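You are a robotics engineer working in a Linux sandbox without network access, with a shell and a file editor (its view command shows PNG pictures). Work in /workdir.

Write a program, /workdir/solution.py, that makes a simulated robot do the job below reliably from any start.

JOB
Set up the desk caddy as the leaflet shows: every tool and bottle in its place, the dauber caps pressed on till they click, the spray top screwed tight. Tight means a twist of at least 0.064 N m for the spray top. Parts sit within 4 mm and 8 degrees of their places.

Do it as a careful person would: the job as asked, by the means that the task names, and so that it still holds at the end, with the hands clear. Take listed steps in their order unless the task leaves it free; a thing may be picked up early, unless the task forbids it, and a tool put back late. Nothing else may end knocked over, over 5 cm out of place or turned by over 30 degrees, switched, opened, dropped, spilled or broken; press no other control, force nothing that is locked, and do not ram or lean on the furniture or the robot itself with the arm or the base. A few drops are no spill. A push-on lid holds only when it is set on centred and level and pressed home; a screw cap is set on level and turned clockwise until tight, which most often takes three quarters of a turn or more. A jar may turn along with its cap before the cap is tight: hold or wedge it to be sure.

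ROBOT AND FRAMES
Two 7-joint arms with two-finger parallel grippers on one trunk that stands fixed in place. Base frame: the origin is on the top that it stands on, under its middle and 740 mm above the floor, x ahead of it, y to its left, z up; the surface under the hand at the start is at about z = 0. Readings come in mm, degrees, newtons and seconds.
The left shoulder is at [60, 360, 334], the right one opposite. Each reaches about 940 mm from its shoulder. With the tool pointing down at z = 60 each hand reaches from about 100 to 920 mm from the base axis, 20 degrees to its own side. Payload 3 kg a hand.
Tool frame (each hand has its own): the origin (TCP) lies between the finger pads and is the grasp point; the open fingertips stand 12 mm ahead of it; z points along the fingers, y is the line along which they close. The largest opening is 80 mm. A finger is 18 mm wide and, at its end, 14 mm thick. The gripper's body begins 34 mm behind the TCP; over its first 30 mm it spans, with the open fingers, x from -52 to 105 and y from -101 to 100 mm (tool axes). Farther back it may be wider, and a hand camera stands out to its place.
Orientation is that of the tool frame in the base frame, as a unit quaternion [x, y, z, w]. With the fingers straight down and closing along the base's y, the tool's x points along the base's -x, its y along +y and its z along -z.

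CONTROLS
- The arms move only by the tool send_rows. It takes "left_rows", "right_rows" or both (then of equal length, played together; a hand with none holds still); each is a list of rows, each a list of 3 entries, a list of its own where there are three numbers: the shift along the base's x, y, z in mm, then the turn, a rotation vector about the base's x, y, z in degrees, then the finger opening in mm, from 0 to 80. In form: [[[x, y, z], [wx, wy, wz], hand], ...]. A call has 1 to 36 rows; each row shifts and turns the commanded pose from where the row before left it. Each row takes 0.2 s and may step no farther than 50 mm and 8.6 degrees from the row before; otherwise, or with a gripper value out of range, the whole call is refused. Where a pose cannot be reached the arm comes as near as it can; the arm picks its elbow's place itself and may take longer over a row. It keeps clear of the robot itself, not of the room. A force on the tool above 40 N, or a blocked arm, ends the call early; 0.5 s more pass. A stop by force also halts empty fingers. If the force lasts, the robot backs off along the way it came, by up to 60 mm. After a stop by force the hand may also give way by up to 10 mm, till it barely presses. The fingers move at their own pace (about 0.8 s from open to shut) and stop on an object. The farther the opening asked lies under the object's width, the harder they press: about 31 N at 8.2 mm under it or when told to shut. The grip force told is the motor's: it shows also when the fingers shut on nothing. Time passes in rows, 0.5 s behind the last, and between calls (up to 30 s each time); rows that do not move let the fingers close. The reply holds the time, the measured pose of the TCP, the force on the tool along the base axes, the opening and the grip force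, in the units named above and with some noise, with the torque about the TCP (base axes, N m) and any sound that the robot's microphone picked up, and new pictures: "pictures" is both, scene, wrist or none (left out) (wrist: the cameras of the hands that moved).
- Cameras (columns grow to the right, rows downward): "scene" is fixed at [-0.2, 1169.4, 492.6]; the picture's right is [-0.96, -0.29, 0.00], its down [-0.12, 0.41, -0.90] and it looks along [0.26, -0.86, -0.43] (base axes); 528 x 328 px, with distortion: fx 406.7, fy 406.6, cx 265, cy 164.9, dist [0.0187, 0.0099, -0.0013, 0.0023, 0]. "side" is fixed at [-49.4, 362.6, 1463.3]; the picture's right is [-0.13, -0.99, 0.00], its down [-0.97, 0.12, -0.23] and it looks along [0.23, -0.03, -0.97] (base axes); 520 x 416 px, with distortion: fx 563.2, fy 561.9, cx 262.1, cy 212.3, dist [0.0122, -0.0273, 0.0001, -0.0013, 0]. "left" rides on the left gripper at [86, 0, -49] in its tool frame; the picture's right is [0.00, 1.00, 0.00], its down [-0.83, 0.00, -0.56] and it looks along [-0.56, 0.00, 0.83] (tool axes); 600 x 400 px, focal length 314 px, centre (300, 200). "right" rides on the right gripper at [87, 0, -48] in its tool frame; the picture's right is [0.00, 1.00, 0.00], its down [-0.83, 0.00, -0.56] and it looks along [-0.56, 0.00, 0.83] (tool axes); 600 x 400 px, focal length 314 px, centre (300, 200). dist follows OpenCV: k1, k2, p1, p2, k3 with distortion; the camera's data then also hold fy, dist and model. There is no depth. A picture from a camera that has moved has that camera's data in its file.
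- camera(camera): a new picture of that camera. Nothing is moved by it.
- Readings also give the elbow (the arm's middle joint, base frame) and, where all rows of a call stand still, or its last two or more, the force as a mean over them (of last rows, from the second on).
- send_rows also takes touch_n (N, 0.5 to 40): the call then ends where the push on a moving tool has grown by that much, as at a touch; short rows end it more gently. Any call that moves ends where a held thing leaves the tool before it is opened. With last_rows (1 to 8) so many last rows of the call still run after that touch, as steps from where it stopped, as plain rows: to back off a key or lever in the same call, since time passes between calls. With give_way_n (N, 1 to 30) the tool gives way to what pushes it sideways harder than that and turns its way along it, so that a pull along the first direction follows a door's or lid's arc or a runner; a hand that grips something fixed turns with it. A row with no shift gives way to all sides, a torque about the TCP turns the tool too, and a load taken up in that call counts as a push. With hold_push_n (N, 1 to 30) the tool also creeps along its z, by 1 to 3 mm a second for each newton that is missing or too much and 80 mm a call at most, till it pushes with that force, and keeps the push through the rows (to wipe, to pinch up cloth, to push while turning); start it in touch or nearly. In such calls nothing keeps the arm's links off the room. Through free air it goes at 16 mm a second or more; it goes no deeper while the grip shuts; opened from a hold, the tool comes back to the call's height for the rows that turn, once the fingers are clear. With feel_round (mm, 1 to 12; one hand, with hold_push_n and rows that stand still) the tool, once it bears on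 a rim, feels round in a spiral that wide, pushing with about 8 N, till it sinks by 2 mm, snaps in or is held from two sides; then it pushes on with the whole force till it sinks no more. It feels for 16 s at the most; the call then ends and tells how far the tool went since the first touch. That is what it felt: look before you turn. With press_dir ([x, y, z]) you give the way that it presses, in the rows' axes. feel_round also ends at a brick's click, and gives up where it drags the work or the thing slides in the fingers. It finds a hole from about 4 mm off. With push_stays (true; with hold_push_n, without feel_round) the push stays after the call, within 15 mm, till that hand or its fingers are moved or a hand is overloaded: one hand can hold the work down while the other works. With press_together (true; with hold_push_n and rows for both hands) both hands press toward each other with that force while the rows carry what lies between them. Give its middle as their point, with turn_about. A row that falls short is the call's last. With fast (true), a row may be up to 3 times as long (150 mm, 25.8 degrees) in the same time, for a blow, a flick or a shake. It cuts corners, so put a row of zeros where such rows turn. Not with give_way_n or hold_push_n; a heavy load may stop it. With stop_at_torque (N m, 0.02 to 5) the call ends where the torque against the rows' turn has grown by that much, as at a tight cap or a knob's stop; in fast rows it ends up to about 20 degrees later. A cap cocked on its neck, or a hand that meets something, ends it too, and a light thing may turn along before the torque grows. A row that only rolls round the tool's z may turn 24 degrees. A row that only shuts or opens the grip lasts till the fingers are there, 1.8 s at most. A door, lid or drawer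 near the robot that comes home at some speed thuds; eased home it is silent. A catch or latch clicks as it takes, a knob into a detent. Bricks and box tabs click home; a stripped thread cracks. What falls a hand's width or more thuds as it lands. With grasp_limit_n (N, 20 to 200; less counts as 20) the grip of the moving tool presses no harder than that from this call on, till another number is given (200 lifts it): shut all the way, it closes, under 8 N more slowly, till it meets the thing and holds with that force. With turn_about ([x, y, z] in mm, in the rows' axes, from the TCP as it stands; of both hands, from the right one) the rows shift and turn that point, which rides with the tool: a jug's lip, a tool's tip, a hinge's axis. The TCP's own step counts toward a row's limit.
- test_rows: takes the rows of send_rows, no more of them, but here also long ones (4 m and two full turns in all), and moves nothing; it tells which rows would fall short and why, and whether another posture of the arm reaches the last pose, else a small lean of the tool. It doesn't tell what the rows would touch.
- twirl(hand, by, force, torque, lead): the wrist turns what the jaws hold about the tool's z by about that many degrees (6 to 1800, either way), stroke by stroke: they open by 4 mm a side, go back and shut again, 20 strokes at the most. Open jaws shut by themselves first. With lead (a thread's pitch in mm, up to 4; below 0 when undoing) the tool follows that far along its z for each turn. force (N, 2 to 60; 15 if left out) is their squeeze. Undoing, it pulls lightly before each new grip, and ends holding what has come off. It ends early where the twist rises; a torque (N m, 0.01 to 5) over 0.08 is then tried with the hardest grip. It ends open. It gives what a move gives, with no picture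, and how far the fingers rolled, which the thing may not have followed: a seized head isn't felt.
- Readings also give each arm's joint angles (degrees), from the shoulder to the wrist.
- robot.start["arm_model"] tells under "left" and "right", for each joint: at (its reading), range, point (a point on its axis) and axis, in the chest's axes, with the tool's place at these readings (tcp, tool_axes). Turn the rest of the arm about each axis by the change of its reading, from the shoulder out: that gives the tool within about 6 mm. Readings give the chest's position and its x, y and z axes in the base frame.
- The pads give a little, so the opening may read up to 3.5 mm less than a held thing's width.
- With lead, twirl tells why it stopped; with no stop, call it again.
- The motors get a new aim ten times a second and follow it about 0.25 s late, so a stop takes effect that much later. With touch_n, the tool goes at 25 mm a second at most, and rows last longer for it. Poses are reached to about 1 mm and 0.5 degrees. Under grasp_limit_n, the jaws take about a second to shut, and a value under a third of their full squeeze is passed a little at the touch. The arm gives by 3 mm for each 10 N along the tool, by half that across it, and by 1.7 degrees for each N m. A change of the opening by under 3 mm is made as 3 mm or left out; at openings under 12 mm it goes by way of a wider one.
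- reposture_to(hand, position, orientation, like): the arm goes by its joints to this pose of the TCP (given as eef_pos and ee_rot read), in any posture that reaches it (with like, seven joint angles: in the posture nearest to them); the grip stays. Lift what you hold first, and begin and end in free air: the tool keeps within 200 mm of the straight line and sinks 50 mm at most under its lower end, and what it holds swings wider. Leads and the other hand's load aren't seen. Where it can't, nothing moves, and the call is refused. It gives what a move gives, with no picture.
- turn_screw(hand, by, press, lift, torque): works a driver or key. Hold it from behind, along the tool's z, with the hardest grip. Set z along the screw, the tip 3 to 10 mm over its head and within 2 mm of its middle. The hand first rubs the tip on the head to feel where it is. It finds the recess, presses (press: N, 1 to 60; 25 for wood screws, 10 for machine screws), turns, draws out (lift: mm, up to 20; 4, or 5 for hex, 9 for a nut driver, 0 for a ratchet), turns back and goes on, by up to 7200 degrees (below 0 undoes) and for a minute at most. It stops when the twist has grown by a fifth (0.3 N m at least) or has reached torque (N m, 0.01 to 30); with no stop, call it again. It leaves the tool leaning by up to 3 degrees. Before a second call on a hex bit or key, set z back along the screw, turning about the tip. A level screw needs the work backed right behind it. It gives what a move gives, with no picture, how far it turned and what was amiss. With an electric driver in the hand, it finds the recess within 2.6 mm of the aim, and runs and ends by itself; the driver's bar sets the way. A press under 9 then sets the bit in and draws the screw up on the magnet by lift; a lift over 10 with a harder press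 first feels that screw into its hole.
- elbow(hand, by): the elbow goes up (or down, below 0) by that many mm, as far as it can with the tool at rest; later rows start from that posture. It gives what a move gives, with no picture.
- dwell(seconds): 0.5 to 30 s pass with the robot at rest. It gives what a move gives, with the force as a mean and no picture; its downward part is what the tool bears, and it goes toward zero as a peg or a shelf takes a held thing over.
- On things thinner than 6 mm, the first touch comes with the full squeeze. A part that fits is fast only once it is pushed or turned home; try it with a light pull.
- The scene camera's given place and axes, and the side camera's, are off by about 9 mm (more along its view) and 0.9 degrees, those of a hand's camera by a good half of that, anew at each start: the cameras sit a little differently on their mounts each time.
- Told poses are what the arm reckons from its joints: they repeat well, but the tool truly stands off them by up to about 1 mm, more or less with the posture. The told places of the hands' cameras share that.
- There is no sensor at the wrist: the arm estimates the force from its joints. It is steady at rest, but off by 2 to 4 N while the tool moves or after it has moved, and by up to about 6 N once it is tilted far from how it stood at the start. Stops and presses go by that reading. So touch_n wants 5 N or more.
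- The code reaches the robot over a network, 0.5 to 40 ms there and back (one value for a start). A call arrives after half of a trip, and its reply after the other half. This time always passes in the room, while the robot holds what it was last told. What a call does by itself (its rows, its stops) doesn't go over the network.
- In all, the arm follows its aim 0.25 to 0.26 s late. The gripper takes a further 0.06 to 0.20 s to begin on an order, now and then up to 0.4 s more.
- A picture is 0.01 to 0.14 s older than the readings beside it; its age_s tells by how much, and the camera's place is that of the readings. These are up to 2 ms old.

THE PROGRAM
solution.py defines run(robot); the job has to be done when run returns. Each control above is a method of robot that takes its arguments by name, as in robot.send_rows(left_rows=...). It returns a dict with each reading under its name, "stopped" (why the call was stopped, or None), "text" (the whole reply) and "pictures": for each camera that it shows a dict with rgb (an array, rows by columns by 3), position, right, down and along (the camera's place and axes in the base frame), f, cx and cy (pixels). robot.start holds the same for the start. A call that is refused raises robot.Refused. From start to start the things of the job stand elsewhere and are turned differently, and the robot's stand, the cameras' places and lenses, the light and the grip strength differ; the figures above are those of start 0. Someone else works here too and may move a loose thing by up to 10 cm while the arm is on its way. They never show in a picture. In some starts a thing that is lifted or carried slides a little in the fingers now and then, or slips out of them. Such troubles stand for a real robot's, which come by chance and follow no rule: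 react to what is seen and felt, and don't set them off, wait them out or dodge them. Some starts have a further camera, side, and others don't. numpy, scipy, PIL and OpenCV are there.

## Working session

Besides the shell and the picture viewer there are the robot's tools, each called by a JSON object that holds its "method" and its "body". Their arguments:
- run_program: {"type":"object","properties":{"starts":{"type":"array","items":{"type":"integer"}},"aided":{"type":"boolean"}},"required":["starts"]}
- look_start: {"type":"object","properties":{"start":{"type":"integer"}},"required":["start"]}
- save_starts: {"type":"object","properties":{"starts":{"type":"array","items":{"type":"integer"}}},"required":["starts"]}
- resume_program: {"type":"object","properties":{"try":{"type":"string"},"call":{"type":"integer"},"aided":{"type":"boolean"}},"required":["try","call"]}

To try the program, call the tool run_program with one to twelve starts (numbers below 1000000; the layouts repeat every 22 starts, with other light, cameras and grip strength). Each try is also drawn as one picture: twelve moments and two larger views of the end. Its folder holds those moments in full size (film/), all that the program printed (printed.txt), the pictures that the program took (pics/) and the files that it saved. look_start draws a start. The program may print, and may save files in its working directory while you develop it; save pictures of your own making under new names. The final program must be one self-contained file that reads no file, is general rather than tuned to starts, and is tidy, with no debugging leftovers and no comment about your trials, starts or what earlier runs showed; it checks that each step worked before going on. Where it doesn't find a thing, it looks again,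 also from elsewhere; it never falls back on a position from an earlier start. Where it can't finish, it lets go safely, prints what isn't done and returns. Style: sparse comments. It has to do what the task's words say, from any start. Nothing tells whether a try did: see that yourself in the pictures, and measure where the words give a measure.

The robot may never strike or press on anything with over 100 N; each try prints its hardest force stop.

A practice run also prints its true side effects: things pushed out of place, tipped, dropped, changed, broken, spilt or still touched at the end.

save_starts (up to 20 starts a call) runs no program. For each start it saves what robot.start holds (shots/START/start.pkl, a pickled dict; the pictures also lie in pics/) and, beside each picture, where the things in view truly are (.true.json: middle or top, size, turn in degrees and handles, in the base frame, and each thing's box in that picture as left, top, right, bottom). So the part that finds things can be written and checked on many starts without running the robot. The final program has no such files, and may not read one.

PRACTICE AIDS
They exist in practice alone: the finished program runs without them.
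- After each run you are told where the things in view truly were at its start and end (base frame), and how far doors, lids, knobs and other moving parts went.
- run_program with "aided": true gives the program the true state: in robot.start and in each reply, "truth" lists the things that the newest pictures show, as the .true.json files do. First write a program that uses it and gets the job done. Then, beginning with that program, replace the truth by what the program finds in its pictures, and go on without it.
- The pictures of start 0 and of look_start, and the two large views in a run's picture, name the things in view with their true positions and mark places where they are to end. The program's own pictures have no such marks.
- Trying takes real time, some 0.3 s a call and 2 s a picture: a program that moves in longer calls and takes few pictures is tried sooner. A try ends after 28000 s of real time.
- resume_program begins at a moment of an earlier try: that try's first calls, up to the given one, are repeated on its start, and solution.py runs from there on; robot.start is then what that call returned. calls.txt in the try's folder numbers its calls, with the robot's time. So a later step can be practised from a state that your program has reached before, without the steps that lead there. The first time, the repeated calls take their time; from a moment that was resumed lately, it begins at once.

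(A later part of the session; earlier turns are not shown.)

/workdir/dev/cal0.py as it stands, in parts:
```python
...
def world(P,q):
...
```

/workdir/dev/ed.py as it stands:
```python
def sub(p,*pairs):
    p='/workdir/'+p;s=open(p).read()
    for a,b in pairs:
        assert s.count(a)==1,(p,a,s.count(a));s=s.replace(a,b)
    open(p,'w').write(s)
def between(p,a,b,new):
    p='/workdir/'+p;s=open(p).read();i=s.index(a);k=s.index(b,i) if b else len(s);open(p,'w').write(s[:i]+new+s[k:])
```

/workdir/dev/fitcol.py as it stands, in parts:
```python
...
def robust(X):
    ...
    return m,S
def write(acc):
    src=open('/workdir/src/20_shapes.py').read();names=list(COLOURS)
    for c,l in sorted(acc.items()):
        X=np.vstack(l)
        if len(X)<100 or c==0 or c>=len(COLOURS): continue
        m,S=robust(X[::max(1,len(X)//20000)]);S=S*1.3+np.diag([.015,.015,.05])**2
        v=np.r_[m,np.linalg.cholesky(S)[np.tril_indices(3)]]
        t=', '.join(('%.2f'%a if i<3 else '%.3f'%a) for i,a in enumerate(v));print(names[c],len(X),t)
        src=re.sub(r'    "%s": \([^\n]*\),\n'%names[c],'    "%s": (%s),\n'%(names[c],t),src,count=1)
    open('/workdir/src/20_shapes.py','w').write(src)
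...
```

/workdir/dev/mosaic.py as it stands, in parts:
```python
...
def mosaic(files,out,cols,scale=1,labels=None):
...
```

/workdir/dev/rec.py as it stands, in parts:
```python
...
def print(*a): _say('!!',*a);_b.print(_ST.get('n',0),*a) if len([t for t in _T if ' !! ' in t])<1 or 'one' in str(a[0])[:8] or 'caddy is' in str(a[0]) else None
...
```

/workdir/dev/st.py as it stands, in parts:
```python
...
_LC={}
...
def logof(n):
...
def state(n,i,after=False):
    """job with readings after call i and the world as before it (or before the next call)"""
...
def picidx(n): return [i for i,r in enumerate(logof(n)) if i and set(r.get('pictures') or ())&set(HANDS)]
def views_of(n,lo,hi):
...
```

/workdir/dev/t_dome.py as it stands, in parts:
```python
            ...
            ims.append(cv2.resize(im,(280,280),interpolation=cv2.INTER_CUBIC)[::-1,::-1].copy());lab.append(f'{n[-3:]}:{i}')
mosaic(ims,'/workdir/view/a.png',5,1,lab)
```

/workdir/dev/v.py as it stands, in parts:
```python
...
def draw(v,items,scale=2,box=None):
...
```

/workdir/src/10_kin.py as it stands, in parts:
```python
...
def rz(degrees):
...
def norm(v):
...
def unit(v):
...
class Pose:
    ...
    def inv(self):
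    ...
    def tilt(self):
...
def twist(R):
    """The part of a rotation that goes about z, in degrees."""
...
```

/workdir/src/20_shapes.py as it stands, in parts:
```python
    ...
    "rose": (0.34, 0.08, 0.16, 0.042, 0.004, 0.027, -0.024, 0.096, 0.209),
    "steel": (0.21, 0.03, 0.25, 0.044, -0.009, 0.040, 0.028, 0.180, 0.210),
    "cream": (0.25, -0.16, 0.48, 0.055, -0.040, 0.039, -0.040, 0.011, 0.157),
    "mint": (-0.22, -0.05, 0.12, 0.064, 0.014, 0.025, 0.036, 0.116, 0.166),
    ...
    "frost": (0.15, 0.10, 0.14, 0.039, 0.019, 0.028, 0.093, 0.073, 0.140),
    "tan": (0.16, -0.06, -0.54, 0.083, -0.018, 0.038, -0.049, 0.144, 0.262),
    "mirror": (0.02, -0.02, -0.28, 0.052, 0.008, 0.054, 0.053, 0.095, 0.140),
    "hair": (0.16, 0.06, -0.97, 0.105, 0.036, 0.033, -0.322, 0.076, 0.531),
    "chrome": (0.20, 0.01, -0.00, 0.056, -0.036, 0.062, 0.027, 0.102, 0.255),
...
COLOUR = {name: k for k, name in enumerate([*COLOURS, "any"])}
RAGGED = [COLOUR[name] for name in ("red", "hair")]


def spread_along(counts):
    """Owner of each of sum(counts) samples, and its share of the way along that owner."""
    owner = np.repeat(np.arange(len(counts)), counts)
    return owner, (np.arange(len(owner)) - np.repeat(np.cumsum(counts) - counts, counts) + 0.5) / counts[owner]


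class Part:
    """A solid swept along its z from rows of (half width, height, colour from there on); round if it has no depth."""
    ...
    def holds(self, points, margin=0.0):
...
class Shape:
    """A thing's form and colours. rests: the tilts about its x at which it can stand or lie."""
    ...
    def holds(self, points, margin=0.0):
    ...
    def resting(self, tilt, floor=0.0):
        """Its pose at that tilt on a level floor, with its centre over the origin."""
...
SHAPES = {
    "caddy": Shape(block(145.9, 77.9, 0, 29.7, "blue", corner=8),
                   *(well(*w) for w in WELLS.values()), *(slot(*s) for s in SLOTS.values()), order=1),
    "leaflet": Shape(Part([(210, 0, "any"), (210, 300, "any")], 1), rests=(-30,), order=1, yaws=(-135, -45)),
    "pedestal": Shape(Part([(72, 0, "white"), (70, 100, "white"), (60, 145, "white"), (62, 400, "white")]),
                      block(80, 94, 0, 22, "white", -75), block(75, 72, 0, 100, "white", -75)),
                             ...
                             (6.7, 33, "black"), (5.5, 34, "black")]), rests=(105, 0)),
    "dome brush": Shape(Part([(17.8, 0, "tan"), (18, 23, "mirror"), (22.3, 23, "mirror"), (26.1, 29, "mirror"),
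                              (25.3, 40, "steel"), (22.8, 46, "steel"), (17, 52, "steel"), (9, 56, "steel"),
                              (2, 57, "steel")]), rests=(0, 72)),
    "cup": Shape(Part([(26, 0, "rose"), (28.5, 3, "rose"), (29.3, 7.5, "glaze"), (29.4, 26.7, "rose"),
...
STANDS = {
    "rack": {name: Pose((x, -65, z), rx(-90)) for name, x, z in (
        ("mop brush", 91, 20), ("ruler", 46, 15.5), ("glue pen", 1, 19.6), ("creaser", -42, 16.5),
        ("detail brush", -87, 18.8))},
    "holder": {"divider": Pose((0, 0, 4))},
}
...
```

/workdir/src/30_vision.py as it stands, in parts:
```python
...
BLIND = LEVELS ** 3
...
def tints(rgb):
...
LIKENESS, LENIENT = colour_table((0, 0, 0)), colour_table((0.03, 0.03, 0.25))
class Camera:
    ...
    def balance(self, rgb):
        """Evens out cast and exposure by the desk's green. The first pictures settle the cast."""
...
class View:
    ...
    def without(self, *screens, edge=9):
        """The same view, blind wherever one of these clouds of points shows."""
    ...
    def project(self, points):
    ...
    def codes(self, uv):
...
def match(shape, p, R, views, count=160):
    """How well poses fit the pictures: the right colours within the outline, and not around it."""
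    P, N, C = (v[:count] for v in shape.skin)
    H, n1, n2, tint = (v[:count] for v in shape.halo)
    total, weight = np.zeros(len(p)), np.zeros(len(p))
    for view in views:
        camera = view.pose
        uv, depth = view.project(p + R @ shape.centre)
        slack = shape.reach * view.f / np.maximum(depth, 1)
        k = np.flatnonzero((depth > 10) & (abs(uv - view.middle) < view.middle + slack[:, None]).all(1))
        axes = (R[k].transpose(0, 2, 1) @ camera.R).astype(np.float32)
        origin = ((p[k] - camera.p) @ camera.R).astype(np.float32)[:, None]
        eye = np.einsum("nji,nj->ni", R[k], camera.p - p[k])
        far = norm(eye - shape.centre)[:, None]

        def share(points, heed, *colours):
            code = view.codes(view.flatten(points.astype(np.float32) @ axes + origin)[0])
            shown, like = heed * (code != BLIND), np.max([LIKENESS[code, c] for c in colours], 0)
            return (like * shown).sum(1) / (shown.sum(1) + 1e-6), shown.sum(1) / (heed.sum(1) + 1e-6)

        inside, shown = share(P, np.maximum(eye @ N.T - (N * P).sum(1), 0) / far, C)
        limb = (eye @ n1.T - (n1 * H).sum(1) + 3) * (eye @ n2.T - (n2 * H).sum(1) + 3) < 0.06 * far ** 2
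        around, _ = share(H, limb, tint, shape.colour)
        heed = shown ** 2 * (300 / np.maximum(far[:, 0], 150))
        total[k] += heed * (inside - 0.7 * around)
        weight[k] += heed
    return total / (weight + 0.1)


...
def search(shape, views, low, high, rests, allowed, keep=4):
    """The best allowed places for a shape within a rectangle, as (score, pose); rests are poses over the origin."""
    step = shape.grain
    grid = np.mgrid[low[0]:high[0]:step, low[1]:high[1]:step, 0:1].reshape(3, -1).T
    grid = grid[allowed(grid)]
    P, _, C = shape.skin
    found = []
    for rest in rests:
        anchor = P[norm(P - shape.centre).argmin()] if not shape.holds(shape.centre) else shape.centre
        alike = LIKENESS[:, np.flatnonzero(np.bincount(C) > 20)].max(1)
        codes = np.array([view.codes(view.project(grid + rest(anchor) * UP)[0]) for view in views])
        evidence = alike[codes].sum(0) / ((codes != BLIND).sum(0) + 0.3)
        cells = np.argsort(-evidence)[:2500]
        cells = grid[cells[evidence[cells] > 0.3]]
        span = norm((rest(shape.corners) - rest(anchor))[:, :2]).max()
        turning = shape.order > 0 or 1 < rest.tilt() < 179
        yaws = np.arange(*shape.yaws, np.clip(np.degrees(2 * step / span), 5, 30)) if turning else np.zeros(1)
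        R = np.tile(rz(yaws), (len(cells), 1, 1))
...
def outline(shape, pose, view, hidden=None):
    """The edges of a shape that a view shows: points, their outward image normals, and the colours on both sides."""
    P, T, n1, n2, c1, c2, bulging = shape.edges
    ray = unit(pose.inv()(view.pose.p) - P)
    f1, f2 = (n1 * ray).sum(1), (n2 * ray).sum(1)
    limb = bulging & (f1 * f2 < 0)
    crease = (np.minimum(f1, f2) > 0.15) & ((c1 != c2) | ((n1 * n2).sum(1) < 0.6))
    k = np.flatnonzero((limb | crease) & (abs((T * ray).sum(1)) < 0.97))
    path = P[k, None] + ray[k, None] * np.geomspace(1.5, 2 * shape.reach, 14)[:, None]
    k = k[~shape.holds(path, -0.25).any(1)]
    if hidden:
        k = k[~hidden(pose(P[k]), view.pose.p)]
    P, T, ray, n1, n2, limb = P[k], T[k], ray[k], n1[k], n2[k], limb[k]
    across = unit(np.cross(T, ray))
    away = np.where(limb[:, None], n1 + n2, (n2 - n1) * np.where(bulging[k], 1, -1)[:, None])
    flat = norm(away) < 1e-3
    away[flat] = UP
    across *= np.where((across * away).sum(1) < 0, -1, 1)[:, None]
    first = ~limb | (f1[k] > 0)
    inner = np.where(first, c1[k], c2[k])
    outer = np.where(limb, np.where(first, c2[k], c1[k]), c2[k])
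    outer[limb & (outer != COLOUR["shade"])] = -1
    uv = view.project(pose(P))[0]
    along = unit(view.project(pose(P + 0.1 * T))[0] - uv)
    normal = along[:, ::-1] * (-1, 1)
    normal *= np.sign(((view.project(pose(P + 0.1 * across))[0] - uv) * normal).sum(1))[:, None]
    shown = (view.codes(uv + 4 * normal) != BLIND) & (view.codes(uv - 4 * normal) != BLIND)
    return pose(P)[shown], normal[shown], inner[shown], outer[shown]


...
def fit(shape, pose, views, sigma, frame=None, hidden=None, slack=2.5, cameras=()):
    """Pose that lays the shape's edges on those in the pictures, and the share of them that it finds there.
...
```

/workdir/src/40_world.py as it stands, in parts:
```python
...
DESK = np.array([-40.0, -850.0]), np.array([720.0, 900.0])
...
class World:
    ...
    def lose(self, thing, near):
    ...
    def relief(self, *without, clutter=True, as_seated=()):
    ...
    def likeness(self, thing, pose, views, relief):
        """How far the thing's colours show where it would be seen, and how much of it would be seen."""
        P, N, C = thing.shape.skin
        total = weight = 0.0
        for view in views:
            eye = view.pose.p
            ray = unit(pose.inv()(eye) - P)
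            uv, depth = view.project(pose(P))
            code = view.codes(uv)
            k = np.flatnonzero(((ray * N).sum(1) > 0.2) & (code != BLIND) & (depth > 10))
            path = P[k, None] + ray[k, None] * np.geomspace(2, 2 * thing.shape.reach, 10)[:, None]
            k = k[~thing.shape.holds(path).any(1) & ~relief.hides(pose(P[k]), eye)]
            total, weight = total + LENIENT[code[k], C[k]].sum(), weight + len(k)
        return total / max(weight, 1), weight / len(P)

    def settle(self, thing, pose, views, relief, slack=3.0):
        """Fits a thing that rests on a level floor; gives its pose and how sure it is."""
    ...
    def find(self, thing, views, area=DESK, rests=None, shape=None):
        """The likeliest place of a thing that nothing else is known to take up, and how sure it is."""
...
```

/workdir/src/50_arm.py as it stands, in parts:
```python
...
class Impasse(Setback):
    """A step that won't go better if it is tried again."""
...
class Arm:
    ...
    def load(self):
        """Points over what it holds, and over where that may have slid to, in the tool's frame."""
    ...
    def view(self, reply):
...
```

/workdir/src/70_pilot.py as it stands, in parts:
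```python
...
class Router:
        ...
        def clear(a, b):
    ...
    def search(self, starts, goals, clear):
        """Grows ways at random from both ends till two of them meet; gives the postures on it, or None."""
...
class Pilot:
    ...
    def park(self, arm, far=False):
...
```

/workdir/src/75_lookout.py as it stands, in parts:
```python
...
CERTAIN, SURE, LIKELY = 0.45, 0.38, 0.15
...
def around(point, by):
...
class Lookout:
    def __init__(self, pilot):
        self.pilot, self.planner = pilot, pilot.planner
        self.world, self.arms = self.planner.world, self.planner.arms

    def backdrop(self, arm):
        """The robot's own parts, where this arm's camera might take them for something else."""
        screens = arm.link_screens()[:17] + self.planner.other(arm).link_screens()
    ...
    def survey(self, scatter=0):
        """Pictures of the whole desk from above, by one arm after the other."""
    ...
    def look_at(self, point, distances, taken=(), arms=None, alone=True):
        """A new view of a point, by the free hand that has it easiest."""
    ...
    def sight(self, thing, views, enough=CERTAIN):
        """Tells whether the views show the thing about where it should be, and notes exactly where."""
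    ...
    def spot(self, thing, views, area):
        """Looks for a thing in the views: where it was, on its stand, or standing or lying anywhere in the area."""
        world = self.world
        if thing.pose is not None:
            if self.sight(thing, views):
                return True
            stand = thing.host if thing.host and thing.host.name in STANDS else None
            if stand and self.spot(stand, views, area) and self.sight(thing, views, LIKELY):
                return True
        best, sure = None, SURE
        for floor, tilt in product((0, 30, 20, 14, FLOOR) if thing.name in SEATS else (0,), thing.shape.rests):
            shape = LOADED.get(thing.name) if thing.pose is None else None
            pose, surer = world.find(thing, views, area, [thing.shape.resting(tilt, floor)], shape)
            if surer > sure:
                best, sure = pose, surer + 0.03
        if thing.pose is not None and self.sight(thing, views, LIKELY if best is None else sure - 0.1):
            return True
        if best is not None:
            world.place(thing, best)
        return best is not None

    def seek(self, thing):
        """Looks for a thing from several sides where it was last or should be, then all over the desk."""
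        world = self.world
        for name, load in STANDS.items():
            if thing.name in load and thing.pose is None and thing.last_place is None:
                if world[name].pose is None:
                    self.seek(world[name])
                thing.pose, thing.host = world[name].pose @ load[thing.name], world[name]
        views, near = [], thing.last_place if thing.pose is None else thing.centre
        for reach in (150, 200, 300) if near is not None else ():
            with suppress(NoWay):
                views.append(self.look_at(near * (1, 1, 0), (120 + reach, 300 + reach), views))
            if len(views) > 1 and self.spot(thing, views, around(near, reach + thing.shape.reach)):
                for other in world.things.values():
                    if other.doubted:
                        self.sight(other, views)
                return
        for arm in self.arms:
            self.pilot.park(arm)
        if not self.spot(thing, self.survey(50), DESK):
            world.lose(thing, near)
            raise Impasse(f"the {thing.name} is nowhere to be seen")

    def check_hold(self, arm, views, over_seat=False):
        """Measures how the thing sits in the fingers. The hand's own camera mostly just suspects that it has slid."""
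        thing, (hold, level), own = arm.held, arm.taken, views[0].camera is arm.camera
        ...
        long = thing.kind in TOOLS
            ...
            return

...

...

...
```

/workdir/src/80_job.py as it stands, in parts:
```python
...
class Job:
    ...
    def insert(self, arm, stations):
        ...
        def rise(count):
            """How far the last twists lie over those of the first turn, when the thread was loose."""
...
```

```bash
cd /workdir && export OMP_NUM_THREADS=1 && cat > dev/t_dome2.py <<'EOF'
import sys; sys.path.insert(0,'/workdir/dev')
from st import *
import st
S=SHAPES['dome brush'];out=[]
for d in sorted(glob.glob('/workdir/runs/043_*')):
    n=os.path.basename(d);L=logof(n);groups={}
    for i in picidx(n):
        tr=[t for t in L[i].get('truth',[]) if 'dome' in t['name']]
        if not tr or i<20: continue
        t=tr[0];c=np.array(t['centre'],float);tilt=t.get('tilt',0)
        if not ((tilt<3 and abs(c[2]-28.5)<2) or (abs(tilt-72)<2 and abs(c[2]-26)<2)): continue
        j=state(n,i,True);v=j.view
        if j.arms[0].held is j.world['dome brush'] or j.arms[1].held is j.world['dome brush']: continue
        uv,dd=v.project(c)
        if not (dd>0 and 20<uv[0]<580 and 20<uv[1]<380 and dd<520): continue
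        v=v.without(*j.lookout.backdrop(j.arm),edge=1)
        if v.codes(uv)==BLIND: continue
        groups.setdefault((tuple(c),tilt>30),[]).append((i,v,j))
    for (c,ly),g in groups.items():
        out.append((n,c,ly,[(i,v.rgb,v.code,v.told.p,v.told.R,v.camera.error.p,v.camera.error.R,v.camera.tables,v.f,v.middle) for i,v,j in g]))
        print(n,c,ly,[i for i,_,_ in g])
    st._LC.clear()
pickle.dump(out,open('/workdir/view/dome.pkl','wb'))
EOF
python dev/t_dome2.py | cut -c1-200
```

```text
043_start376 (np.float64(98.0), np.float64(-18.0), np.float64(28.0)) False [31, 33, 48, 89, 263, 267, 312, 315, 605]
043_start378 (np.float64(189.0), np.float64(138.0), np.float64(28.0)) False [31, 45, 48, 101]
043_start378 (np.float64(162.0), np.float64(38.0), np.float64(28.0)) False [112, 141, 144, 165, 169, 255, 261, 324, 742]
043_start378 (np.float64(379.0), np.float64(-110.0), np.float64(26.0)) True [760, 763, 767, 770, 773, 777, 780, 793]
043_start382 (np.float64(272.0), np.float64(-314.0), np.float64(28.0)) False [25, 27, 29, 31, 33, 35, 48, 206, 224, 304, 306, 312, 339, 343, 392, 396, 661]
043_start383 (np.float64(450.0), np.float64(229.0), np.float64(28.0)) False [29, 42, 45, 57, 60, 80, 83, 100, 104, 138, 142, 152, 156, 175, 183, 187, 190, 193, 299, 302, 503]
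043_start384 (np.float64(21.0), np.float64(97.0), np.float64(28.0)) False [31, 247, 251, 589]
043_start384 (np.float64(225.0), np.float64(21.0), np.float64(26.0)) True [606, 609, 620]
043_start384 (np.float64(230.0), np.float64(20.0), np.float64(26.0)) True [624, 630, 633, 636, 651, 653, 668, 777, 951, 952, 955, 986, 1000, 1003, 1006, 1022, 1024, 1039, 1041, 1049, 1058, 1061, 1064,
043_start385 (np.float64(485.0), np.float64(-305.0), np.float64(28.0)) False [25, 27, 29, 127, 131, 175, 181, 207, 211, 294, 297, 301, 468]
043_start386 (np.float64(559.0), np.float64(-195.0), np.float64(28.0)) False [25, 27, 29, 486]
043_start387 (np.float64(473.0), np.float64(55.0), np.float64(28.0)) False [27, 29, 45, 79, 82, 99, 103, 113, 256, 260, 270, 274, 464]
043_start389 (np.float64(416.0), np.float64(-75.0), np.float64(28.0)) False [27, 29, 31, 97, 101, 107, 110, 113, 117, 141, 145, 282, 286, 309, 525]
043_start389 (np.float64(413.0), np.float64(-72.0), np.float64(28.0)) False [535, 538, 541]
043_start391 (np.float64(138.0), np.float64(132.0), np.float64(28.0)) False [31, 42, 64, 138, 250, 254, 529]
043_start392 (np.float64(539.0), np.float64(26.0), np.float64(28.0)) False [27, 29, 298, 302, 629]
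043_start393 (np.float64(489.0), np.float64(221.0), np.float64(28.0)) False [29, 111, 553]
```

```bash
cd /workdir && export OMP_NUM_THREADS=1 && cat > dev/domeset.py <<'EOF'
import sys; sys.path.insert(0,'/workdir/dev')
from st import *
def domeset():
    G=[]
    for n,c,ly,g in pickle.load(open('/workdir/view/dome.pkl','rb')):
        V=[]
        for i,rgb,code,tp,tR,ep,eR,tab,f,mid in g[:12]:
            v=View.__new__(View);v.rgb,v.code,v.told,v.f,v.middle=rgb,code,Pose(tp,tR),f,mid
            v.camera=Camera();v.camera.error=Pose(ep,eR);v.camera.tables=tab;v.i=i
            if i>50: V.append(v)
        if not V: continue
        S=SHAPES['dome brush'];c=np.array(c)
        if ly:
            r=S.resting(72);yaws=np.arange(0,360,2.);R=rz(yaws)@r.R;p=c*(1,1,0)+rz(yaws)@r.p
            k=match(S,p,R,V).argmax();pose=Pose(p[k],R[k])
            pose=fit(S,pose,V,(1,1,.3,.1,.1,3))[0]
        else: pose=Pose(c*(1,1,0))
        G.append((n,ly,pose,V))
    return G
EOF
cat > dev/t_dome3.py <<'EOF'
from domeset import *
from fitcol import robust
S=SHAPES['dome brush'];A=[];B={0:[],1:[]}
for n,ly,p,V in domeset():
    if ly: print(n,p.p,twist(p.R),p.tilt())
    for v in V:
        bal=cv2.GaussianBlur(v.camera.balance(v.rgb),(0,0),.7)
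        P,N,C=S.skin;ray=unit(p.inv()(v.pose.p)-P);f=(ray*N).sum(1);ok=f>.2
        path=P[:,None]+ray[:,None]*np.geomspace(1.5,200,24)[:,None];ok&=~S.holds(path,0).any(1)
        uv,d=v.project(p(P));ok&=(v.codes(uv)!=BLIND)&(d>30)
        t=tints(bal[(uv[ok,1]+.5).astype(int),(uv[ok,0]+.5).astype(int)])
        rz_=((2*f[:,None]*N-ray)@p.R[2])[ok];br=C[ok]==COLOUR['tan']
        A.append(np.c_[rz_,t,0*rz_+ly][~br]);B[int(ly)].append(t[br])
A=np.vstack(A);np.set_printoptions(precision=2)
for lo in np.arange(-1,1,.2):
    for ly in (0,1):
        k=(A[:,0]>=lo)&(A[:,0]<lo+.2)&(A[:,4]==ly);print('%.1f'%lo,ly,k.sum(),np.median(A[k,1:4],0),np.std(A[k,1:4],0),end='   ')
    print()
def show(name,X):
    m,S=robust(X);S=S*1.3+np.diag([.015,.015,.05])**2;v=np.r_[m,np.linalg.cholesky(S)[np.tril_indices(3)]]
    print(name,len(X),', '.join(('%.2f'%a if i<3 else '%.3f'%a) for i,a in enumerate(v)))
for k in B: show('tan%d'%k,np.vstack(B[k]))
show('tan',np.vstack(B[0]+B[1]))
for th in (-.2,0):
    show('steel',A[A[:,0]>th,1:4]);show('mirror',A[A[:,0]<=th,1:4])
EOF
cd dev && python t_dome3.py
```

```text
043_start378 [ 387.5 -134.4   17.1] -160.18530664141318 72.00297282539519
043_start384 [209.   -0.8  16.9] 141.3715634037942 71.99873044252176
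043_start384 [203.8  17.3  16.8] 97.08714061216433 72.00612971563399
-1.0 0 491 [ 0.05 -0.03 -0.29] [0.14 0.11 0.26]   -1.0 1 304 [-0.01 -0.04 -0.44] [0.06 0.03 0.23]   
-0.8 0 677 [ 0.02 -0.04 -0.25] [0.1  0.05 0.15]   -0.8 1 295 [ 0.03 -0.04 -0.26] [0.07 0.03 0.18]   
-0.6 0 728 [ 0.08 -0.02 -0.13] [0.13 0.08 0.2 ]   -0.6 1 287 [ 0.08 -0.02 -0.14] [0.07 0.04 0.17]   
-0.4 0 739 [ 0.16 -0.01 -0.04] [0.09 0.07 0.25]   -0.4 1 265 [ 0.15 -0.01 -0.04] [0.07 0.04 0.19]   
-0.2 0 950 [0.21 0.   0.06] [0.11 0.07 0.23]   -0.2 1 292 [0.19 0.   0.03] [0.05 0.04 0.17]   
-0.0 0 771 [0.23 0.01 0.16] [0.09 0.06 0.22]   -0.0 1 308 [0.21 0.   0.1 ] [0.04 0.04 0.16]   
0.2 0 697 [0.23 0.01 0.19] [0.08 0.08 0.27]   0.2 1 314 [0.23 0.01 0.16] [0.02 0.02 0.19]   
0.4 0 886 [0.23 0.02 0.29] [0.09 0.06 0.29]   0.4 1 300 [0.23 0.02 0.26] [0.02 0.03 0.23]   
0.6 0 807 [0.22 0.04 0.44] [0.09 0.05 0.32]   0.6 1 263 [0.22 0.04 0.44] [0.02 0.02 0.23]   
0.8 0 815 [0.22 0.05 0.49] [0.09 0.07 0.35]   0.8 1 283 [0.21 0.04 0.55] [0.02 0.03 0.29]   
tan0 1509 0.19, -0.08, -0.61, 0.074, -0.007, 0.068, -0.010, 0.163, 0.319
tan1 597 0.24, -0.06, 0.21, 0.036, -0.009, 0.025, 0.038, 0.102, 0.206
tan 2106 0.21, -0.07, -0.37, 0.069, -0.006, 0.057, 0.137, 0.257, 0.422
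steel 6686 0.22, 0.02, 0.28, 0.034, -0.009, 0.036, -0.033, 0.116, 0.249
mirror 3786 0.07, -0.03, -0.19, 0.089, 0.016, 0.041, 0.146, 0.059, 0.159
steel 5444 0.22, 0.02, 0.32, 0.029, -0.014, 0.033, -0.084, 0.097, 0.244
mirror 5028 0.10, -0.02, -0.12, 0.101, 0.016, 0.043, 0.176, 0.064, 0.166
```

```bash
cd /workdir && export OMP_NUM_THREADS=1 && cat > dev/t_dome4.py <<'EOF'
from domeset import *
S=SHAPES['dome brush'];W=World([np.array([60,360,334.]),np.array([60,-360,334.])]);T=W['dome brush'];np.set_printoptions(precision=2)
for n,ly,p,V in domeset():
    V=[v for v in V if W.likeness(T,p,[v],W.relief(clutter=False))[0]>.25]
    if not V: continue
    sets=[V[k:k+2] for k in range(0,len(V)-1,2)][:4 if ly else 2]+[[min(V,key=lambda v:norm(v.pose.p-p.p))]]
    s=''
    for vs in sets:
        r=[]
        for tilt in (0,72):
            q,sure=W.find(T,vs,around(p(S.centre),60),[S.resting(tilt)])
            r.append((sure,q))
        ok,bad=r[int(ly)],r[1-int(ly)]
        err=norm(ok[1](S.centre)-p(S.centre)) if ok[1] else 99;ang=np.degrees(np.arccos(min(1,ok[1].R[:,2]@p.R[:,2]))) if ok[1] else 99
        s+=' | %d: %.2f/%.2f e%.0f a%.0f'%(vs[0].i,ok[0],bad[0],err,ang)
    print(n[-3:],'LY' if ly else 'st',s,flush=True)
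EOF
cp -r src /tmp/src_old && cd dev && time python t_dome4.py
```

```text
376 st  | 89: 0.31/0.24 e1 a0 | 267: 0.44/0.24 e1 a0 | 605: 0.46/0.26 e2 a0
378 st  | 101: 0.49/0.40 e1 a0
378 st  | 112: 0.56/0.31 e1 a0 | 144: 0.54/0.29 e2 a0 | 112: 0.53/0.39 e2 a0
378 LY  | 760: 0.24/0.28 e15 a143 | 767: 0.29/0.34 e4 a16 | 773: 0.29/0.30 e9 a118 | 780: 0.36/0.25 e4 a37 | 763: 0.29/0.27 e13 a141
382 st  | 206: 0.59/0.28 e1 a0 | 304: 0.11/0.14 e21 a0 | 312: 0.19/0.21 e77 a0
383 st  | 57: 0.50/0.31 e0 a0 | 80: 0.59/0.27 e1 a0 | 104: 0.45/0.26 e1 a0
384 st  | 247: 0.52/0.35 e4 a0 | 589: 0.48/0.28 e1 a0
384 LY  | 606: 0.39/0.29 e2 a35 | 620: 0.37/0.27 e5 a65
384 LY  | 624: 0.31/0.23 e2 a21 | 633: 0.33/0.36 e8 a2 | 651: 0.33/0.36 e8 a63 | 668: 0.25/0.16 e4 a64 | 624: 0.33/0.27 e4 a37
385 st  | 127: 0.41/0.28 e2 a0 | 181: 0.44/0.30 e4 a0 | 301: 0.25/0.23 e27 a0
386 st  | 486: 0.45/0.33 e1 a0
387 st  | 79: 0.57/0.40 e2 a0 | 99: 0.45/0.33 e1 a0 | 103: 0.43/0.30 e1 a0
389 st  | 97: 0.50/0.28 e1 a0 | 107: 0.55/0.29 e1 a0 | 282: 0.52/0.38 e2 a0
389 st  | 535: 0.49/0.29 e0 a0 | 541: 0.47/0.36 e0 a0
391 st  | 64: 0.62/0.25 e2 a0 | 250: 0.41/0.34 e1 a0 | 138: 0.55/0.35 e2 a0
392 st  | 298: 0.15/0.18 e11 a0 | 629: 0.49/0.35 e1 a0
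393 st  | 111: 0.56/0.21 e1 a0 | 553: 0.49/0.32 e1 a0
real	0m10.554s
user	0m10.292s
sys	0m0.220s
```

```bash
cd /workdir && export OMP_NUM_THREADS=1 && cat > /tmp/e1.py <<'EOF'
import sys; sys.path.insert(0,'/workdir/dev')
from ed import *
sub('src/20_shapes.py',
('''    "steel": (0.21, 0.03, 0.25, 0.044, -0.009, 0.040, 0.028, 0.180, 0.210),
''','''    "steel": (0.21, 0.02, 0.25, 0.038, -0.009, 0.036, 0.000, 0.116, 0.260),
'''),
('''    "tan": (0.16, -0.06, -0.54, 0.083, -0.018, 0.038, -0.049, 0.144, 0.262),
    "mirror": (0.02, -0.02, -0.28, 0.052, 0.008, 0.054, 0.053, 0.095, 0.140),
''','''    "straw": (0.24, -0.06, 0.21, 0.036, -0.009, 0.025, 0.038, 0.102, 0.206),
    "tan": (0.18, -0.07, -0.50, 0.075, -0.012, 0.045, 0.000, 0.150, 0.340),
    "mirror": (0.05, -0.03, -0.23, 0.075, 0.014, 0.041, 0.120, 0.059, 0.150),
'''),
('''RAGGED = [COLOUR[name] for name in ("red", "hair")]
''','''RAGGED = [COLOUR[name] for name in ("red", "hair")]
# what each colour turns into where its surface mirrors the desk
DOWNCAST = np.array([COLOUR[{"steel": "mirror", "straw": "tan"}.get(name, name)] for name in COLOUR])
'''),
('''    "dome brush": Shape(Part([(17.8, 0, "tan"), (18, 23, "mirror"), (22.3, 23, "mirror"), (26.1, 29, "mirror"),
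                              (25.3, 40, "steel"), (22.8, 46, "steel"), (17, 52, "steel"), (9, 56, "steel"),
                              (2, 57, "steel")]), rests=(0, 72)),''',
'''    "dome brush": Shape(Part([(17.8, 0, "straw"), (18, 23, "steel"), (22.3, 23, "steel"), (26.1, 29, "steel"),
                              (25.3, 40, "steel"), (22.8, 46, "steel"), (17, 52, "steel"), (9, 56, "steel"),
                              (2, 57, "steel")]), rests=(0, 72)),'''),
('''def spread_along(counts):''','''def as_seen(colours, facing, normal_up, eye_up):
    """The colours of surfaces, by how squarely they face the eye and how steeply they and the way to the eye rise."""
    return np.where(2 * facing * normal_up - eye_up < -0.35, DOWNCAST[colours], colours)


def spread_along(counts):'''))
sub('src/30_vision.py',
('''        inside, shown = share(P, np.maximum(eye @ N.T - (N * P).sum(1), 0) / far, C)
''','''        facing = np.maximum(eye @ N.T - (N * P).sum(1), 0) / far
        glossy = DOWNCAST[shape.colour] != shape.colour
        inside, shown = share(P, facing, as_seen(C, facing, R[k, 2] @ N.T, (camera.p - p[k])[:, 2:] / far) if glossy else C)
'''),
('''        alike = LIKENESS[:, np.flatnonzero(np.bincount(C) > 20)].max(1)''','''        alike = LIKENESS[:, np.flatnonzero(np.bincount(np.r_[C, DOWNCAST[C]]) > 40)].max(1)'''),
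('''    f1, f2 = (n1 * ray).sum(1), (n2 * ray).sum(1)
''','''    f1, f2 = (n1 * ray).sum(1), (n2 * ray).sum(1)
    painted, up = c1 != c2, pose.R[2]
    c1, c2 = as_seen(c1, f1, n1 @ up, ray @ up), as_seen(c2, f2, n2 @ up, ray @ up)
'''),
('''((c1 != c2) | ((n1 * n2).sum(1) < 0.6))''','''(painted | ((n1 * n2).sum(1) < 0.6))'''))
sub('src/40_world.py',
('''            code = view.codes(uv)
            k = np.flatnonzero(((ray * N).sum(1) > 0.2) & (code != BLIND) & (depth > 10))
''','''            code, facing = view.codes(uv), (ray * N).sum(1)
            colours = as_seen(C, facing, N @ pose.R[2], ray @ pose.R[2])
            k = np.flatnonzero((facing > 0.2) & (code != BLIND) & (depth > 10))
'''),
('LENIENT[code[k], C[k]]','LENIENT[code[k], colours[k]]'))
EOF
python /tmp/e1.py && cd dev && time python t_dome4.py
```

```text
376 st  | 89: 0.38/0.29 e1 a0 | 267: 0.57/0.45 e1 a0 | 605: 0.57/0.47 e1 a0
378 st  | 101: 0.58/0.50 e1 a0
378 st  | 112: 0.64/0.44 e1 a0 | 144: 0.64/0.37 e2 a0 | 112: 0.60/0.52 e2 a0
378 LY  | 760: 0.63/0.37 e0 a0 | 767: 0.65/0.41 e0 a1 | 773: 0.65/0.36 e0 a0 | 780: 0.57/0.28 e3 a28 | 763: 0.59/0.19 e0 a0
382 st  | 206: 0.68/0.42 e2 a0 | 304: 0.16/0.17 e72 a0 | 312: 0.20/0.18 e76 a0
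383 st  | 57: 0.53/0.53 e0 a0 | 80: 0.71/0.43 e1 a0 | 104: 0.53/0.38 e1 a0
384 st  | 247: 0.54/0.42 e7 a0 | 589: 0.59/0.37 e1 a0
384 LY  | 606: 0.69/0.38 e2 a35 | 620: 0.64/0.32 e5 a64
384 LY  | 624: 0.57/0.34 e3 a0 | 633: 0.71/0.38 e1 a3 | 651: 0.77/0.47 e0 a0 | 668: 0.42/0.28 e1 a3 | 624: 0.69/0.26 e3 a22
385 st  | 127: 0.46/0.35 e2 a0 | 181: 0.47/0.38 e5 a0 | 301: 0.36/0.27 e1 a0
386 st  | 486: 0.54/0.43 e2 a0
387 st  | 79: 0.72/0.47 e2 a0 | 99: 0.59/0.44 e1 a0 | 103: 0.54/0.44 e1 a0
389 st  | 97: 0.56/0.55 e1 a0 | 107: 0.68/0.40 e1 a0 | 282: 0.60/0.51 e2 a0
389 st  | 535: 0.65/0.43 e1 a0 | 541: 0.58/0.43 e0 a0
391 st  | 64: 0.67/0.43 e2 a0 | 250: 0.53/0.57 e1 a0 | 138: 0.60/0.46 e2 a0
392 st  | 298: 0.24/0.31 e20 a0 | 629: 0.63/0.44 e1 a0
393 st  | 111: 0.67/0.27 e1 a0 | 553: 0.61/0.42 e1 a0
real	0m11.248s
user	0m11.020s
sys	0m0.224s
```

```bash
cd /workdir && cat > /tmp/m.py <<'EOF'
import glob,re,itertools
for f in sorted(glob.glob('/workdir/runs/0[34]*/trace.txt')):
    if f.split('/')[3]<'036': continue
    rows=[]
    for l in open(f):
        m=re.match(r'(\d+) t\d+\s+find (.*?) (\[.*\]) y\S+ t(\d+) ([\d.]+)',l)
        if m and int(m[1])>50: rows.append((m[1],m[2],m[3],int(m[4]),float(m[5])))
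    for (i,n),g in itertools.groupby(rows,key=lambda r:r[:2]):
        g=sorted(g,key=lambda r:-r[4])
        if len(g)>1 and g[0][4]>.38 and g[1][4]>g[0][4]/1.3 and 'dome' not in n: print(f.split('/')[3],i,n,[(r[2],r[3],r[4]) for r in g[:2]])
EOF
python /tmp/m.py | cut -c1-170 | head -50
```

```text
036_start290 416 spray top [('[303.9 -65.5   0. ]', 0, 0.41), ('[254.9 -24.4  15. ]', 105, 0.36)]
036_start290 711 mop brush [('[311.  659.1  17.5]', 90, 0.59), ('[322.6 654.7  25.5]', 90, 0.5)]
036_start290 714 mop brush [('[296.5 636.9  25.5]', 90, 0.49), ('[312.6 657.6  17.5]', 90, 0.49)]
036_start290 721 mop brush [('[313.9 655.   11.5]', 90, 0.63), ('[313.3 657.   17.5]', 90, 0.61)]
036_start296 330 spritz bottle [('[194.9 -23.9   0. ]', 0, 0.48), ('[211.3 -26.2  16.8]', 90, 0.39)]
037_start320 282 scrubber [('[ 81.1 -38.6  30. ]', 0, 0.45), ('[ 81.3 -38.5  20. ]', 0, 0.44)]
037_start324 210 second cap [('[  37.5 -160.3    0. ]', 0, 0.8), ('[ 299.5 -199.8   14. ]', 0, 0.64)]
038_start337 132 first cap [('[176.3  40.6   0. ]', 0, 0.71), ('[176.   39.   16.1]', 90, 0.62)]
038_start340 919 ruler [('[153.9 382.9   1.5]', 90, 0.65), ('[120.9 237.4   7.5]', 90, 0.6)]
038_start353 227 third cap [('[555.  661.2   0. ]', 0, 0.86), ('[546.  649.6  16.1]', 90, 0.73)]
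040_start354 355 spray top [('[373.  149.3  45. ]', 105, 0.47), ('[ 225.7 -164.6    0. ]', 0, 0.37)]
040_start372 336 spray top [('[ 393.  -172.8    0. ]', 0, 0.46), ('[ 348.  -134.1   15. ]', 105, 0.37)]
```

```bash
cd /workdir/dev && export OMP_NUM_THREADS=1 && cat > t_dome5.py <<'EOF'
from domeset import *
S=SHAPES['dome brush'];W=World([np.array([60,360,334.]),np.array([60,-360,334.])]);T=W['dome brush'];ims=[];lab=[]
for n,ly,p,V in domeset():
    if not ly: continue
    sets=[V[:2]] if len(V)<4 else [V[-2:] if '378' in n else V[1:3]]
    for vs in sets:
        q,sure=W.find(T,vs,around(p(S.centre),60),[S.resting(72)]);print(n,twist(p.R),twist(q.R),sure)
        for v in (V if len(V)<4 else vs):
            ims.append(draw(v,[(S,q)],2.5,300));lab.append(f'{n[-3:]}:{v.i}')
mosaic(ims,'/workdir/view/a.png',4,1,lab)
EOF
python t_dome5.py
```

```text
043_start378 -160.1619550582908 170.15516509452846 0.5818914433022382
043_start384 140.9664827616791 104.90098940245161 0.6910930587385831
043_start384 97.41083078711573 96.95013612705212 0.651406757416282
```

View /workdir/view/a.png

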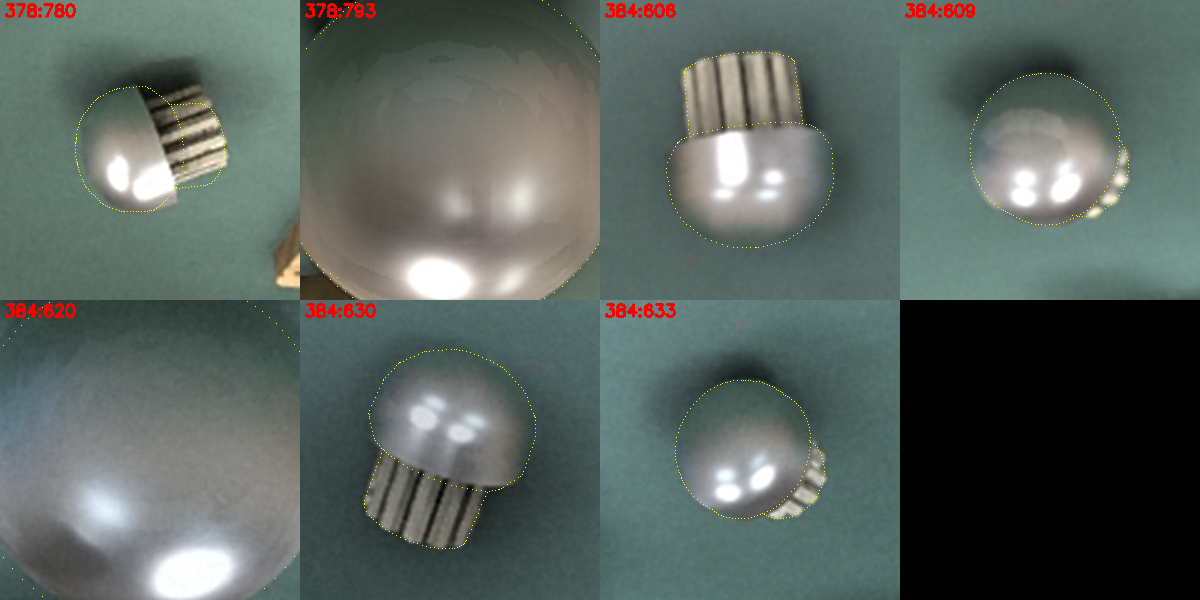

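```bash
cd /workdir/dev && export OMP_NUM_THREADS=1 && cat > t_dome6.py <<'EOF'
from domeset import *
S=SHAPES['dome brush'];W=World([np.array([60,360,334.]),np.array([60,-360,334.])]);T=W['dome brush'];rel=W.relief(clutter=False)
for n,ly,p,V in domeset():
    if not ly: continue
    for v in V[:8]:
        c=search(S,[v],*around(p(S.centre),60),[S.resting(72)],lambda g:np.ones(len(g),bool))
        s=''
        for sc,q in c[:3]:
            s+=' | %.2f y%.0f'%(sc,twist(q.R))
            for _ in range(3):
                q,su=W.settle(T,q,[v],rel,4);s+=' >%.0f %.2f'%(twist(q.R),su)
        print(n[-3:],v.i,'%.0f'%twist(p.R),s)
EOF
python t_dome6.py
```

```text
378 760 -160  | 0.64 y151 >156 0.58 >158 0.75 >158 0.69 | 0.60 y-146 >-155 0.61 >-156 0.62 >-157 0.63 | 0.54 y-81 >-84 0.34 >-86 0.37 >-87 0.38
378 763 -160  | 0.63 y-159 >-160 0.51 >-160 0.51 >-160 0.52 | 0.42 y119 >121 0.20 >121 0.22 >121 0.20 | 0.41 y43 >37 0.17 >33 0.18 >27 0.25
378 767 -160  | 0.76 y-162 >-158 0.59 >-158 0.60 >-158 0.59 | 0.71 y-176 >-169 0.42 >-159 0.57 >-158 0.59 | 0.54 y118 >118 0.22 >118 0.20 >119 0.23
378 770 -160  | 0.65 y167 >170 0.46 >174 0.46 >175 0.44 | 0.60 y-142 >-140 0.23 >-143 0.28 >-145 0.27 | 0.58 y-68 >-64 0.31 >-64 0.32 >-64 0.32
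378 773 -160  | 0.64 y-158 >-160 0.47 >-160 0.45 >-160 0.46 | 0.43 y-85 >-86 0.15 >-85 0.18 >-84 0.24 | 0.39 y69 >69 0.08 >69 0.12 >72 0.12
378 777 -160  | 0.60 y-125 >-130 0.37 >-135 0.36 >-140 0.43 | 0.53 y-40 >-40 0.23 >-40 0.25 >-39 0.24 | 0.53 y136 >140 0.29 >141 0.30 >142 0.29
378 780 -160  | 0.72 y-141 >-151 0.50 >-153 0.59 >-154 0.63 | 0.71 y-150 >-153 0.61 >-154 0.64 >-155 0.64 | 0.48 y91 >91 0.44 >92 0.48 >93 0.48
378 793 -160  | 0.75 y-115 >-129 0.72 >-130 0.77 >-130 0.76 | 0.72 y159 >170 0.71 >171 0.73 >171 0.74 | 0.60 y35 >34 0.21 >34 0.22 >34 0.21
384 606 141  | 0.75 y104 >103 0.58 >103 0.59 >103 0.58 | 0.56 y157 >153 0.22 >151 0.31 >151 0.33 | 0.55 y-123 >-122 0.24 >-122 0.23 >-122 0.22
384 609 141  | 0.68 y134 >130 0.41 >128 0.40 >127 0.43 | 0.65 y35 >36 0.32 >37 0.31 >37 0.32 | 0.64 y7 >9 0.25 >10 0.26 >10 0.26
384 620 141  | 0.69 y68 >73 0.59 >74 0.54 >74 0.52 | 0.67 y158 >142 0.21 >134 0.65 >134 0.66 | 0.64 y176 >170 0.24 >164 0.24 >156 0.31
384 624 97  | 0.68 y73 >74 0.67 >75 0.68 >74 0.69 | 0.68 y149 >136 0.66 >136 0.64 >136 0.64 | 0.59 y177 >171 0.19 >163 0.27 >147 0.37
384 630 97  | 0.76 y91 >98 0.48 >98 0.50 >98 0.49 | 0.60 y142 >139 0.23 >133 0.25 >129 0.25 | 0.55 y-125 >-125 0.24 >-126 0.24 >-126 0.24
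384 633 97  | 0.71 y111 >107 0.44 >98 0.73 >97 0.74 | 0.68 y110 >99 0.72 >97 0.73 >97 0.75 | 0.66 y42 >46 0.52 >51 0.55 >54 0.52
384 636 97  | 0.67 y75 >78 0.49 >79 0.45 >80 0.44 | 0.63 y-174 >-178 0.40 >178 0.48 >176 0.48 | 0.47 y-57 >-60 0.27 >-62 0.28 >-62 0.27
384 651 97  | 0.71 y90 >97 0.79 >98 0.75 >98 0.76 | 0.54 y172 >173 0.35 >173 0.34 >173 0.34 | 0.50 y17 >20 0.40 >20 0.43 >21 0.44
384 653 97  | 0.75 y96 >99 0.81 >101 0.80 >101 0.81 | 0.58 y-163 >-165 0.35 >-167 0.34 >-167 0.36 | 0.49 y-41 >-41 0.35 >-40 0.35 >-40 0.34
384 668 97  | 0.72 y124 >121 0.43 >118 0.44 >117 0.45 | 0.54 y48 >49 0.30 >49 0.27 >49 0.26 | 0.54 y-95 >-96 0.19 >-98 0.20 >-97 0.22
384 777 97  | 0.36 y-163 >-164 0.08 >-164 0.14 >-166 0.14 | 0.32 y130 >128 0.21 >127 0.20 >127 0.19 | 0.24 y-150 >-150 0.13 >-150 0.11 >-150 0.11
```

```bash
cd /workdir && export OMP_NUM_THREADS=1 && cat > /tmp/e2.py <<'EOF'
import sys; sys.path.insert(0,'/workdir/dev')
from ed import *
sub('src/75_lookout.py',
('''        self.world, self.arms = self.planner.world, self.planner.arms

    def backdrop''','''        self.world, self.arms = self.planner.world, self.planner.arms
        self.hunches = []

    def backdrop'''),
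('''        best, sure = None, SURE
''','''        best, sure, self.hunches = None, SURE, []
'''),
('''            if surer > sure:
                best, sure = pose, surer + 0.03
        if thing.pose is not None and self.sight(thing, views, LIKELY if best is None else sure - 0.1):''',
'''            if surer > sure:
                best, sure = pose, 1.1 * surer
            elif surer > 0.2 and floor == 0:
                self.hunches.append(pose(thing.shape.centre))
        if thing.pose is not None and self.sight(thing, views, LIKELY if best is None else sure - 0.12):'''))
between('src/75_lookout.py','    def seek(self, thing):','    def check_hold','''    def search_near(self, thing, near):
        """Looks for a thing round a place from several sides; tells whether it is there."""
        views = []
        for reach in (150, 200, 300):
            with suppress(NoWay):
                views.append(self.look_at(near * (1, 1, 0), (120 + reach, 300 + reach), views))
            if len(views) > 1 and self.spot(thing, views, around(near, reach + thing.shape.reach)):
                for other in self.world.things.values():
                    if other.doubted:
                        self.sight(other, views)
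                return True
        return False

    def seek(self, thing):
        """Looks for a thing where it was last or should be, then all over the desk, then closely at what is like it."""
        world = self.world
        for name, load in STANDS.items():
            if thing.name in load and thing.pose is None and thing.last_place is None:
                if world[name].pose is None:
                    self.seek(world[name])
                thing.pose, thing.host = world[name].pose @ load[thing.name], world[name]
        near = thing.last_place if thing.pose is None else thing.centre
        if near is not None and self.search_near(thing, near):
            return
        for arm in self.arms:
            self.pilot.park(arm)
        if not self.spot(thing, self.survey(50), DESK) and not any(self.search_near(thing, at) for at in self.hunches):
            world.lose(thing, near)
            raise Impasse(f"the {thing.name} is nowhere to be seen")

''')
EOF
python /tmp/e2.py && cat > dev/t_dome7.py <<'EOF'
from st import *
import st
def finds(j,views,area,floors):
    W=j.world;T=W['dome brush'];T.pose=None;T.host=None;out=[]
    for a in j.arms: a.held=None
    for fl in floors:
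        for tilt in (0,72):
            q,s=W.find(T,views,area,[T.shape.resting(tilt,fl)])
            if q: out.append((round(s,2),fl,tilt,tuple(q(T.shape.centre)[:2].round().astype(int).tolist())))
    return sorted(out,reverse=True)[:4]
n='043_start384'
for lo,hi in ((606,609),(630,633),(630,636),(640,675)):
    print(lo,hi,finds(state(n,hi),views_of(n,lo,hi),DESK if lo==640 else around(np.array([220,20.]),250),(0,30,20,14,6)),flush=True)
st._LC.clear()
for d in sorted(glob.glob('/workdir/runs/043_*')):
    n=os.path.basename(d);j=state(n,52);V=views_of(n,1,49)
    for v in V:
        for a in j.arms:
            if norm(v.told.p-[0,0,0])>0: pass
    want=j.world['dome brush'].pose
    V=[]
    for i in picidx(n):
        if i<=49:
            k=state(n,i,True);k.arm.camera.error=next(a for a in j.arms if a.name==k.arm.name).camera.error
            V.append(k.view.without(*k.lookout.backdrop(k.arm),edge=1))
    print(n,want and want.p[:2].round(),finds(j,V,DESK,(0,)),flush=True);st._LC.clear()
EOF
cd dev; time python t_dome7.py; grep -h "find dome" ../runs/043*/trace.txt | awk '$1<52' | cut -c1-90
```

```text
606 609 [(np.float64(0.53), 0, 72, (225, 22)), (np.float64(0.38), 0, 0, (225, 22)), (np.float64(0.25), 30, 72, (-5, -64)), (np.float64(0.24), 30, 0, (-33, 70))]
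630 633 [(np.float64(0.65), 0, 72, (232, 20)), (np.float64(0.36), 0, 0, (235, 17)), (np.float64(0.29), 6, 72, (25, 254)), (np.float64(0.23), 20, 72, (26, 244))]
630 636 [(np.float64(0.67), 0, 72, (232, 21)), (np.float64(0.35), 0, 0, (235, 18)), (np.float64(0.2), 30, 72, (-27, 70)), (np.float64(0.18), 14, 72, (-41, 66))]
640 675 [(np.float64(0.76), 0, 72, (231, 21)), (np.float64(0.42), 0, 0, (233, 22))]
043_start376 None [(np.float64(0.66), 0, 0, (98, -16)), (np.float64(0.4), 0, 72, (97, -17))]
043_start378 None [(np.float64(0.64), 0, 0, (189, 139)), (np.float64(0.37), 0, 72, (187, 141))]
043_start382 None [(np.float64(0.57), 0, 0, (271, -314)), (np.float64(0.36), 0, 72, (270, -316))]
043_start383 None [(np.float64(0.62), 0, 0, (449, 228)), (np.float64(0.4), 0, 72, (451, 230))]
043_start384 None [(np.float64(0.67), 0, 0, (21, 97)), (np.float64(0.42), 0, 72, (19, 97))]
043_start385 None [(np.float64(0.7), 0, 0, (485, -305)), (np.float64(0.5), 0, 72, (488, -304))]
043_start386 None [(np.float64(0.68), 0, 0, (558, -195)), (np.float64(0.43), 0, 72, (562, -197))]
043_start387 None [(np.float64(0.62), 0, 0, (474, 54)), (np.float64(0.4), 0, 72, (477, 53))]
043_start389 None [(np.float64(0.61), 0, 0, (415, -76)), (np.float64(0.42), 0, 72, (417, -79))]
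043_start391 None [(np.float64(0.7), 0, 0, (138, 133)), (np.float64(0.41), 0, 72, (139, 135))]
043_start392 None [(np.float64(0.67), 0, 0, (540, 26)), (np.float64(0.44), 0, 72, (542, 27))]
043_start393 None [(np.float64(0.65), 0, 0, (488, 221)), (np.float64(0.44), 0, 72, (488, 224))]
real	1m7.793s
user	1m7.100s
sys	0m0.640s
```

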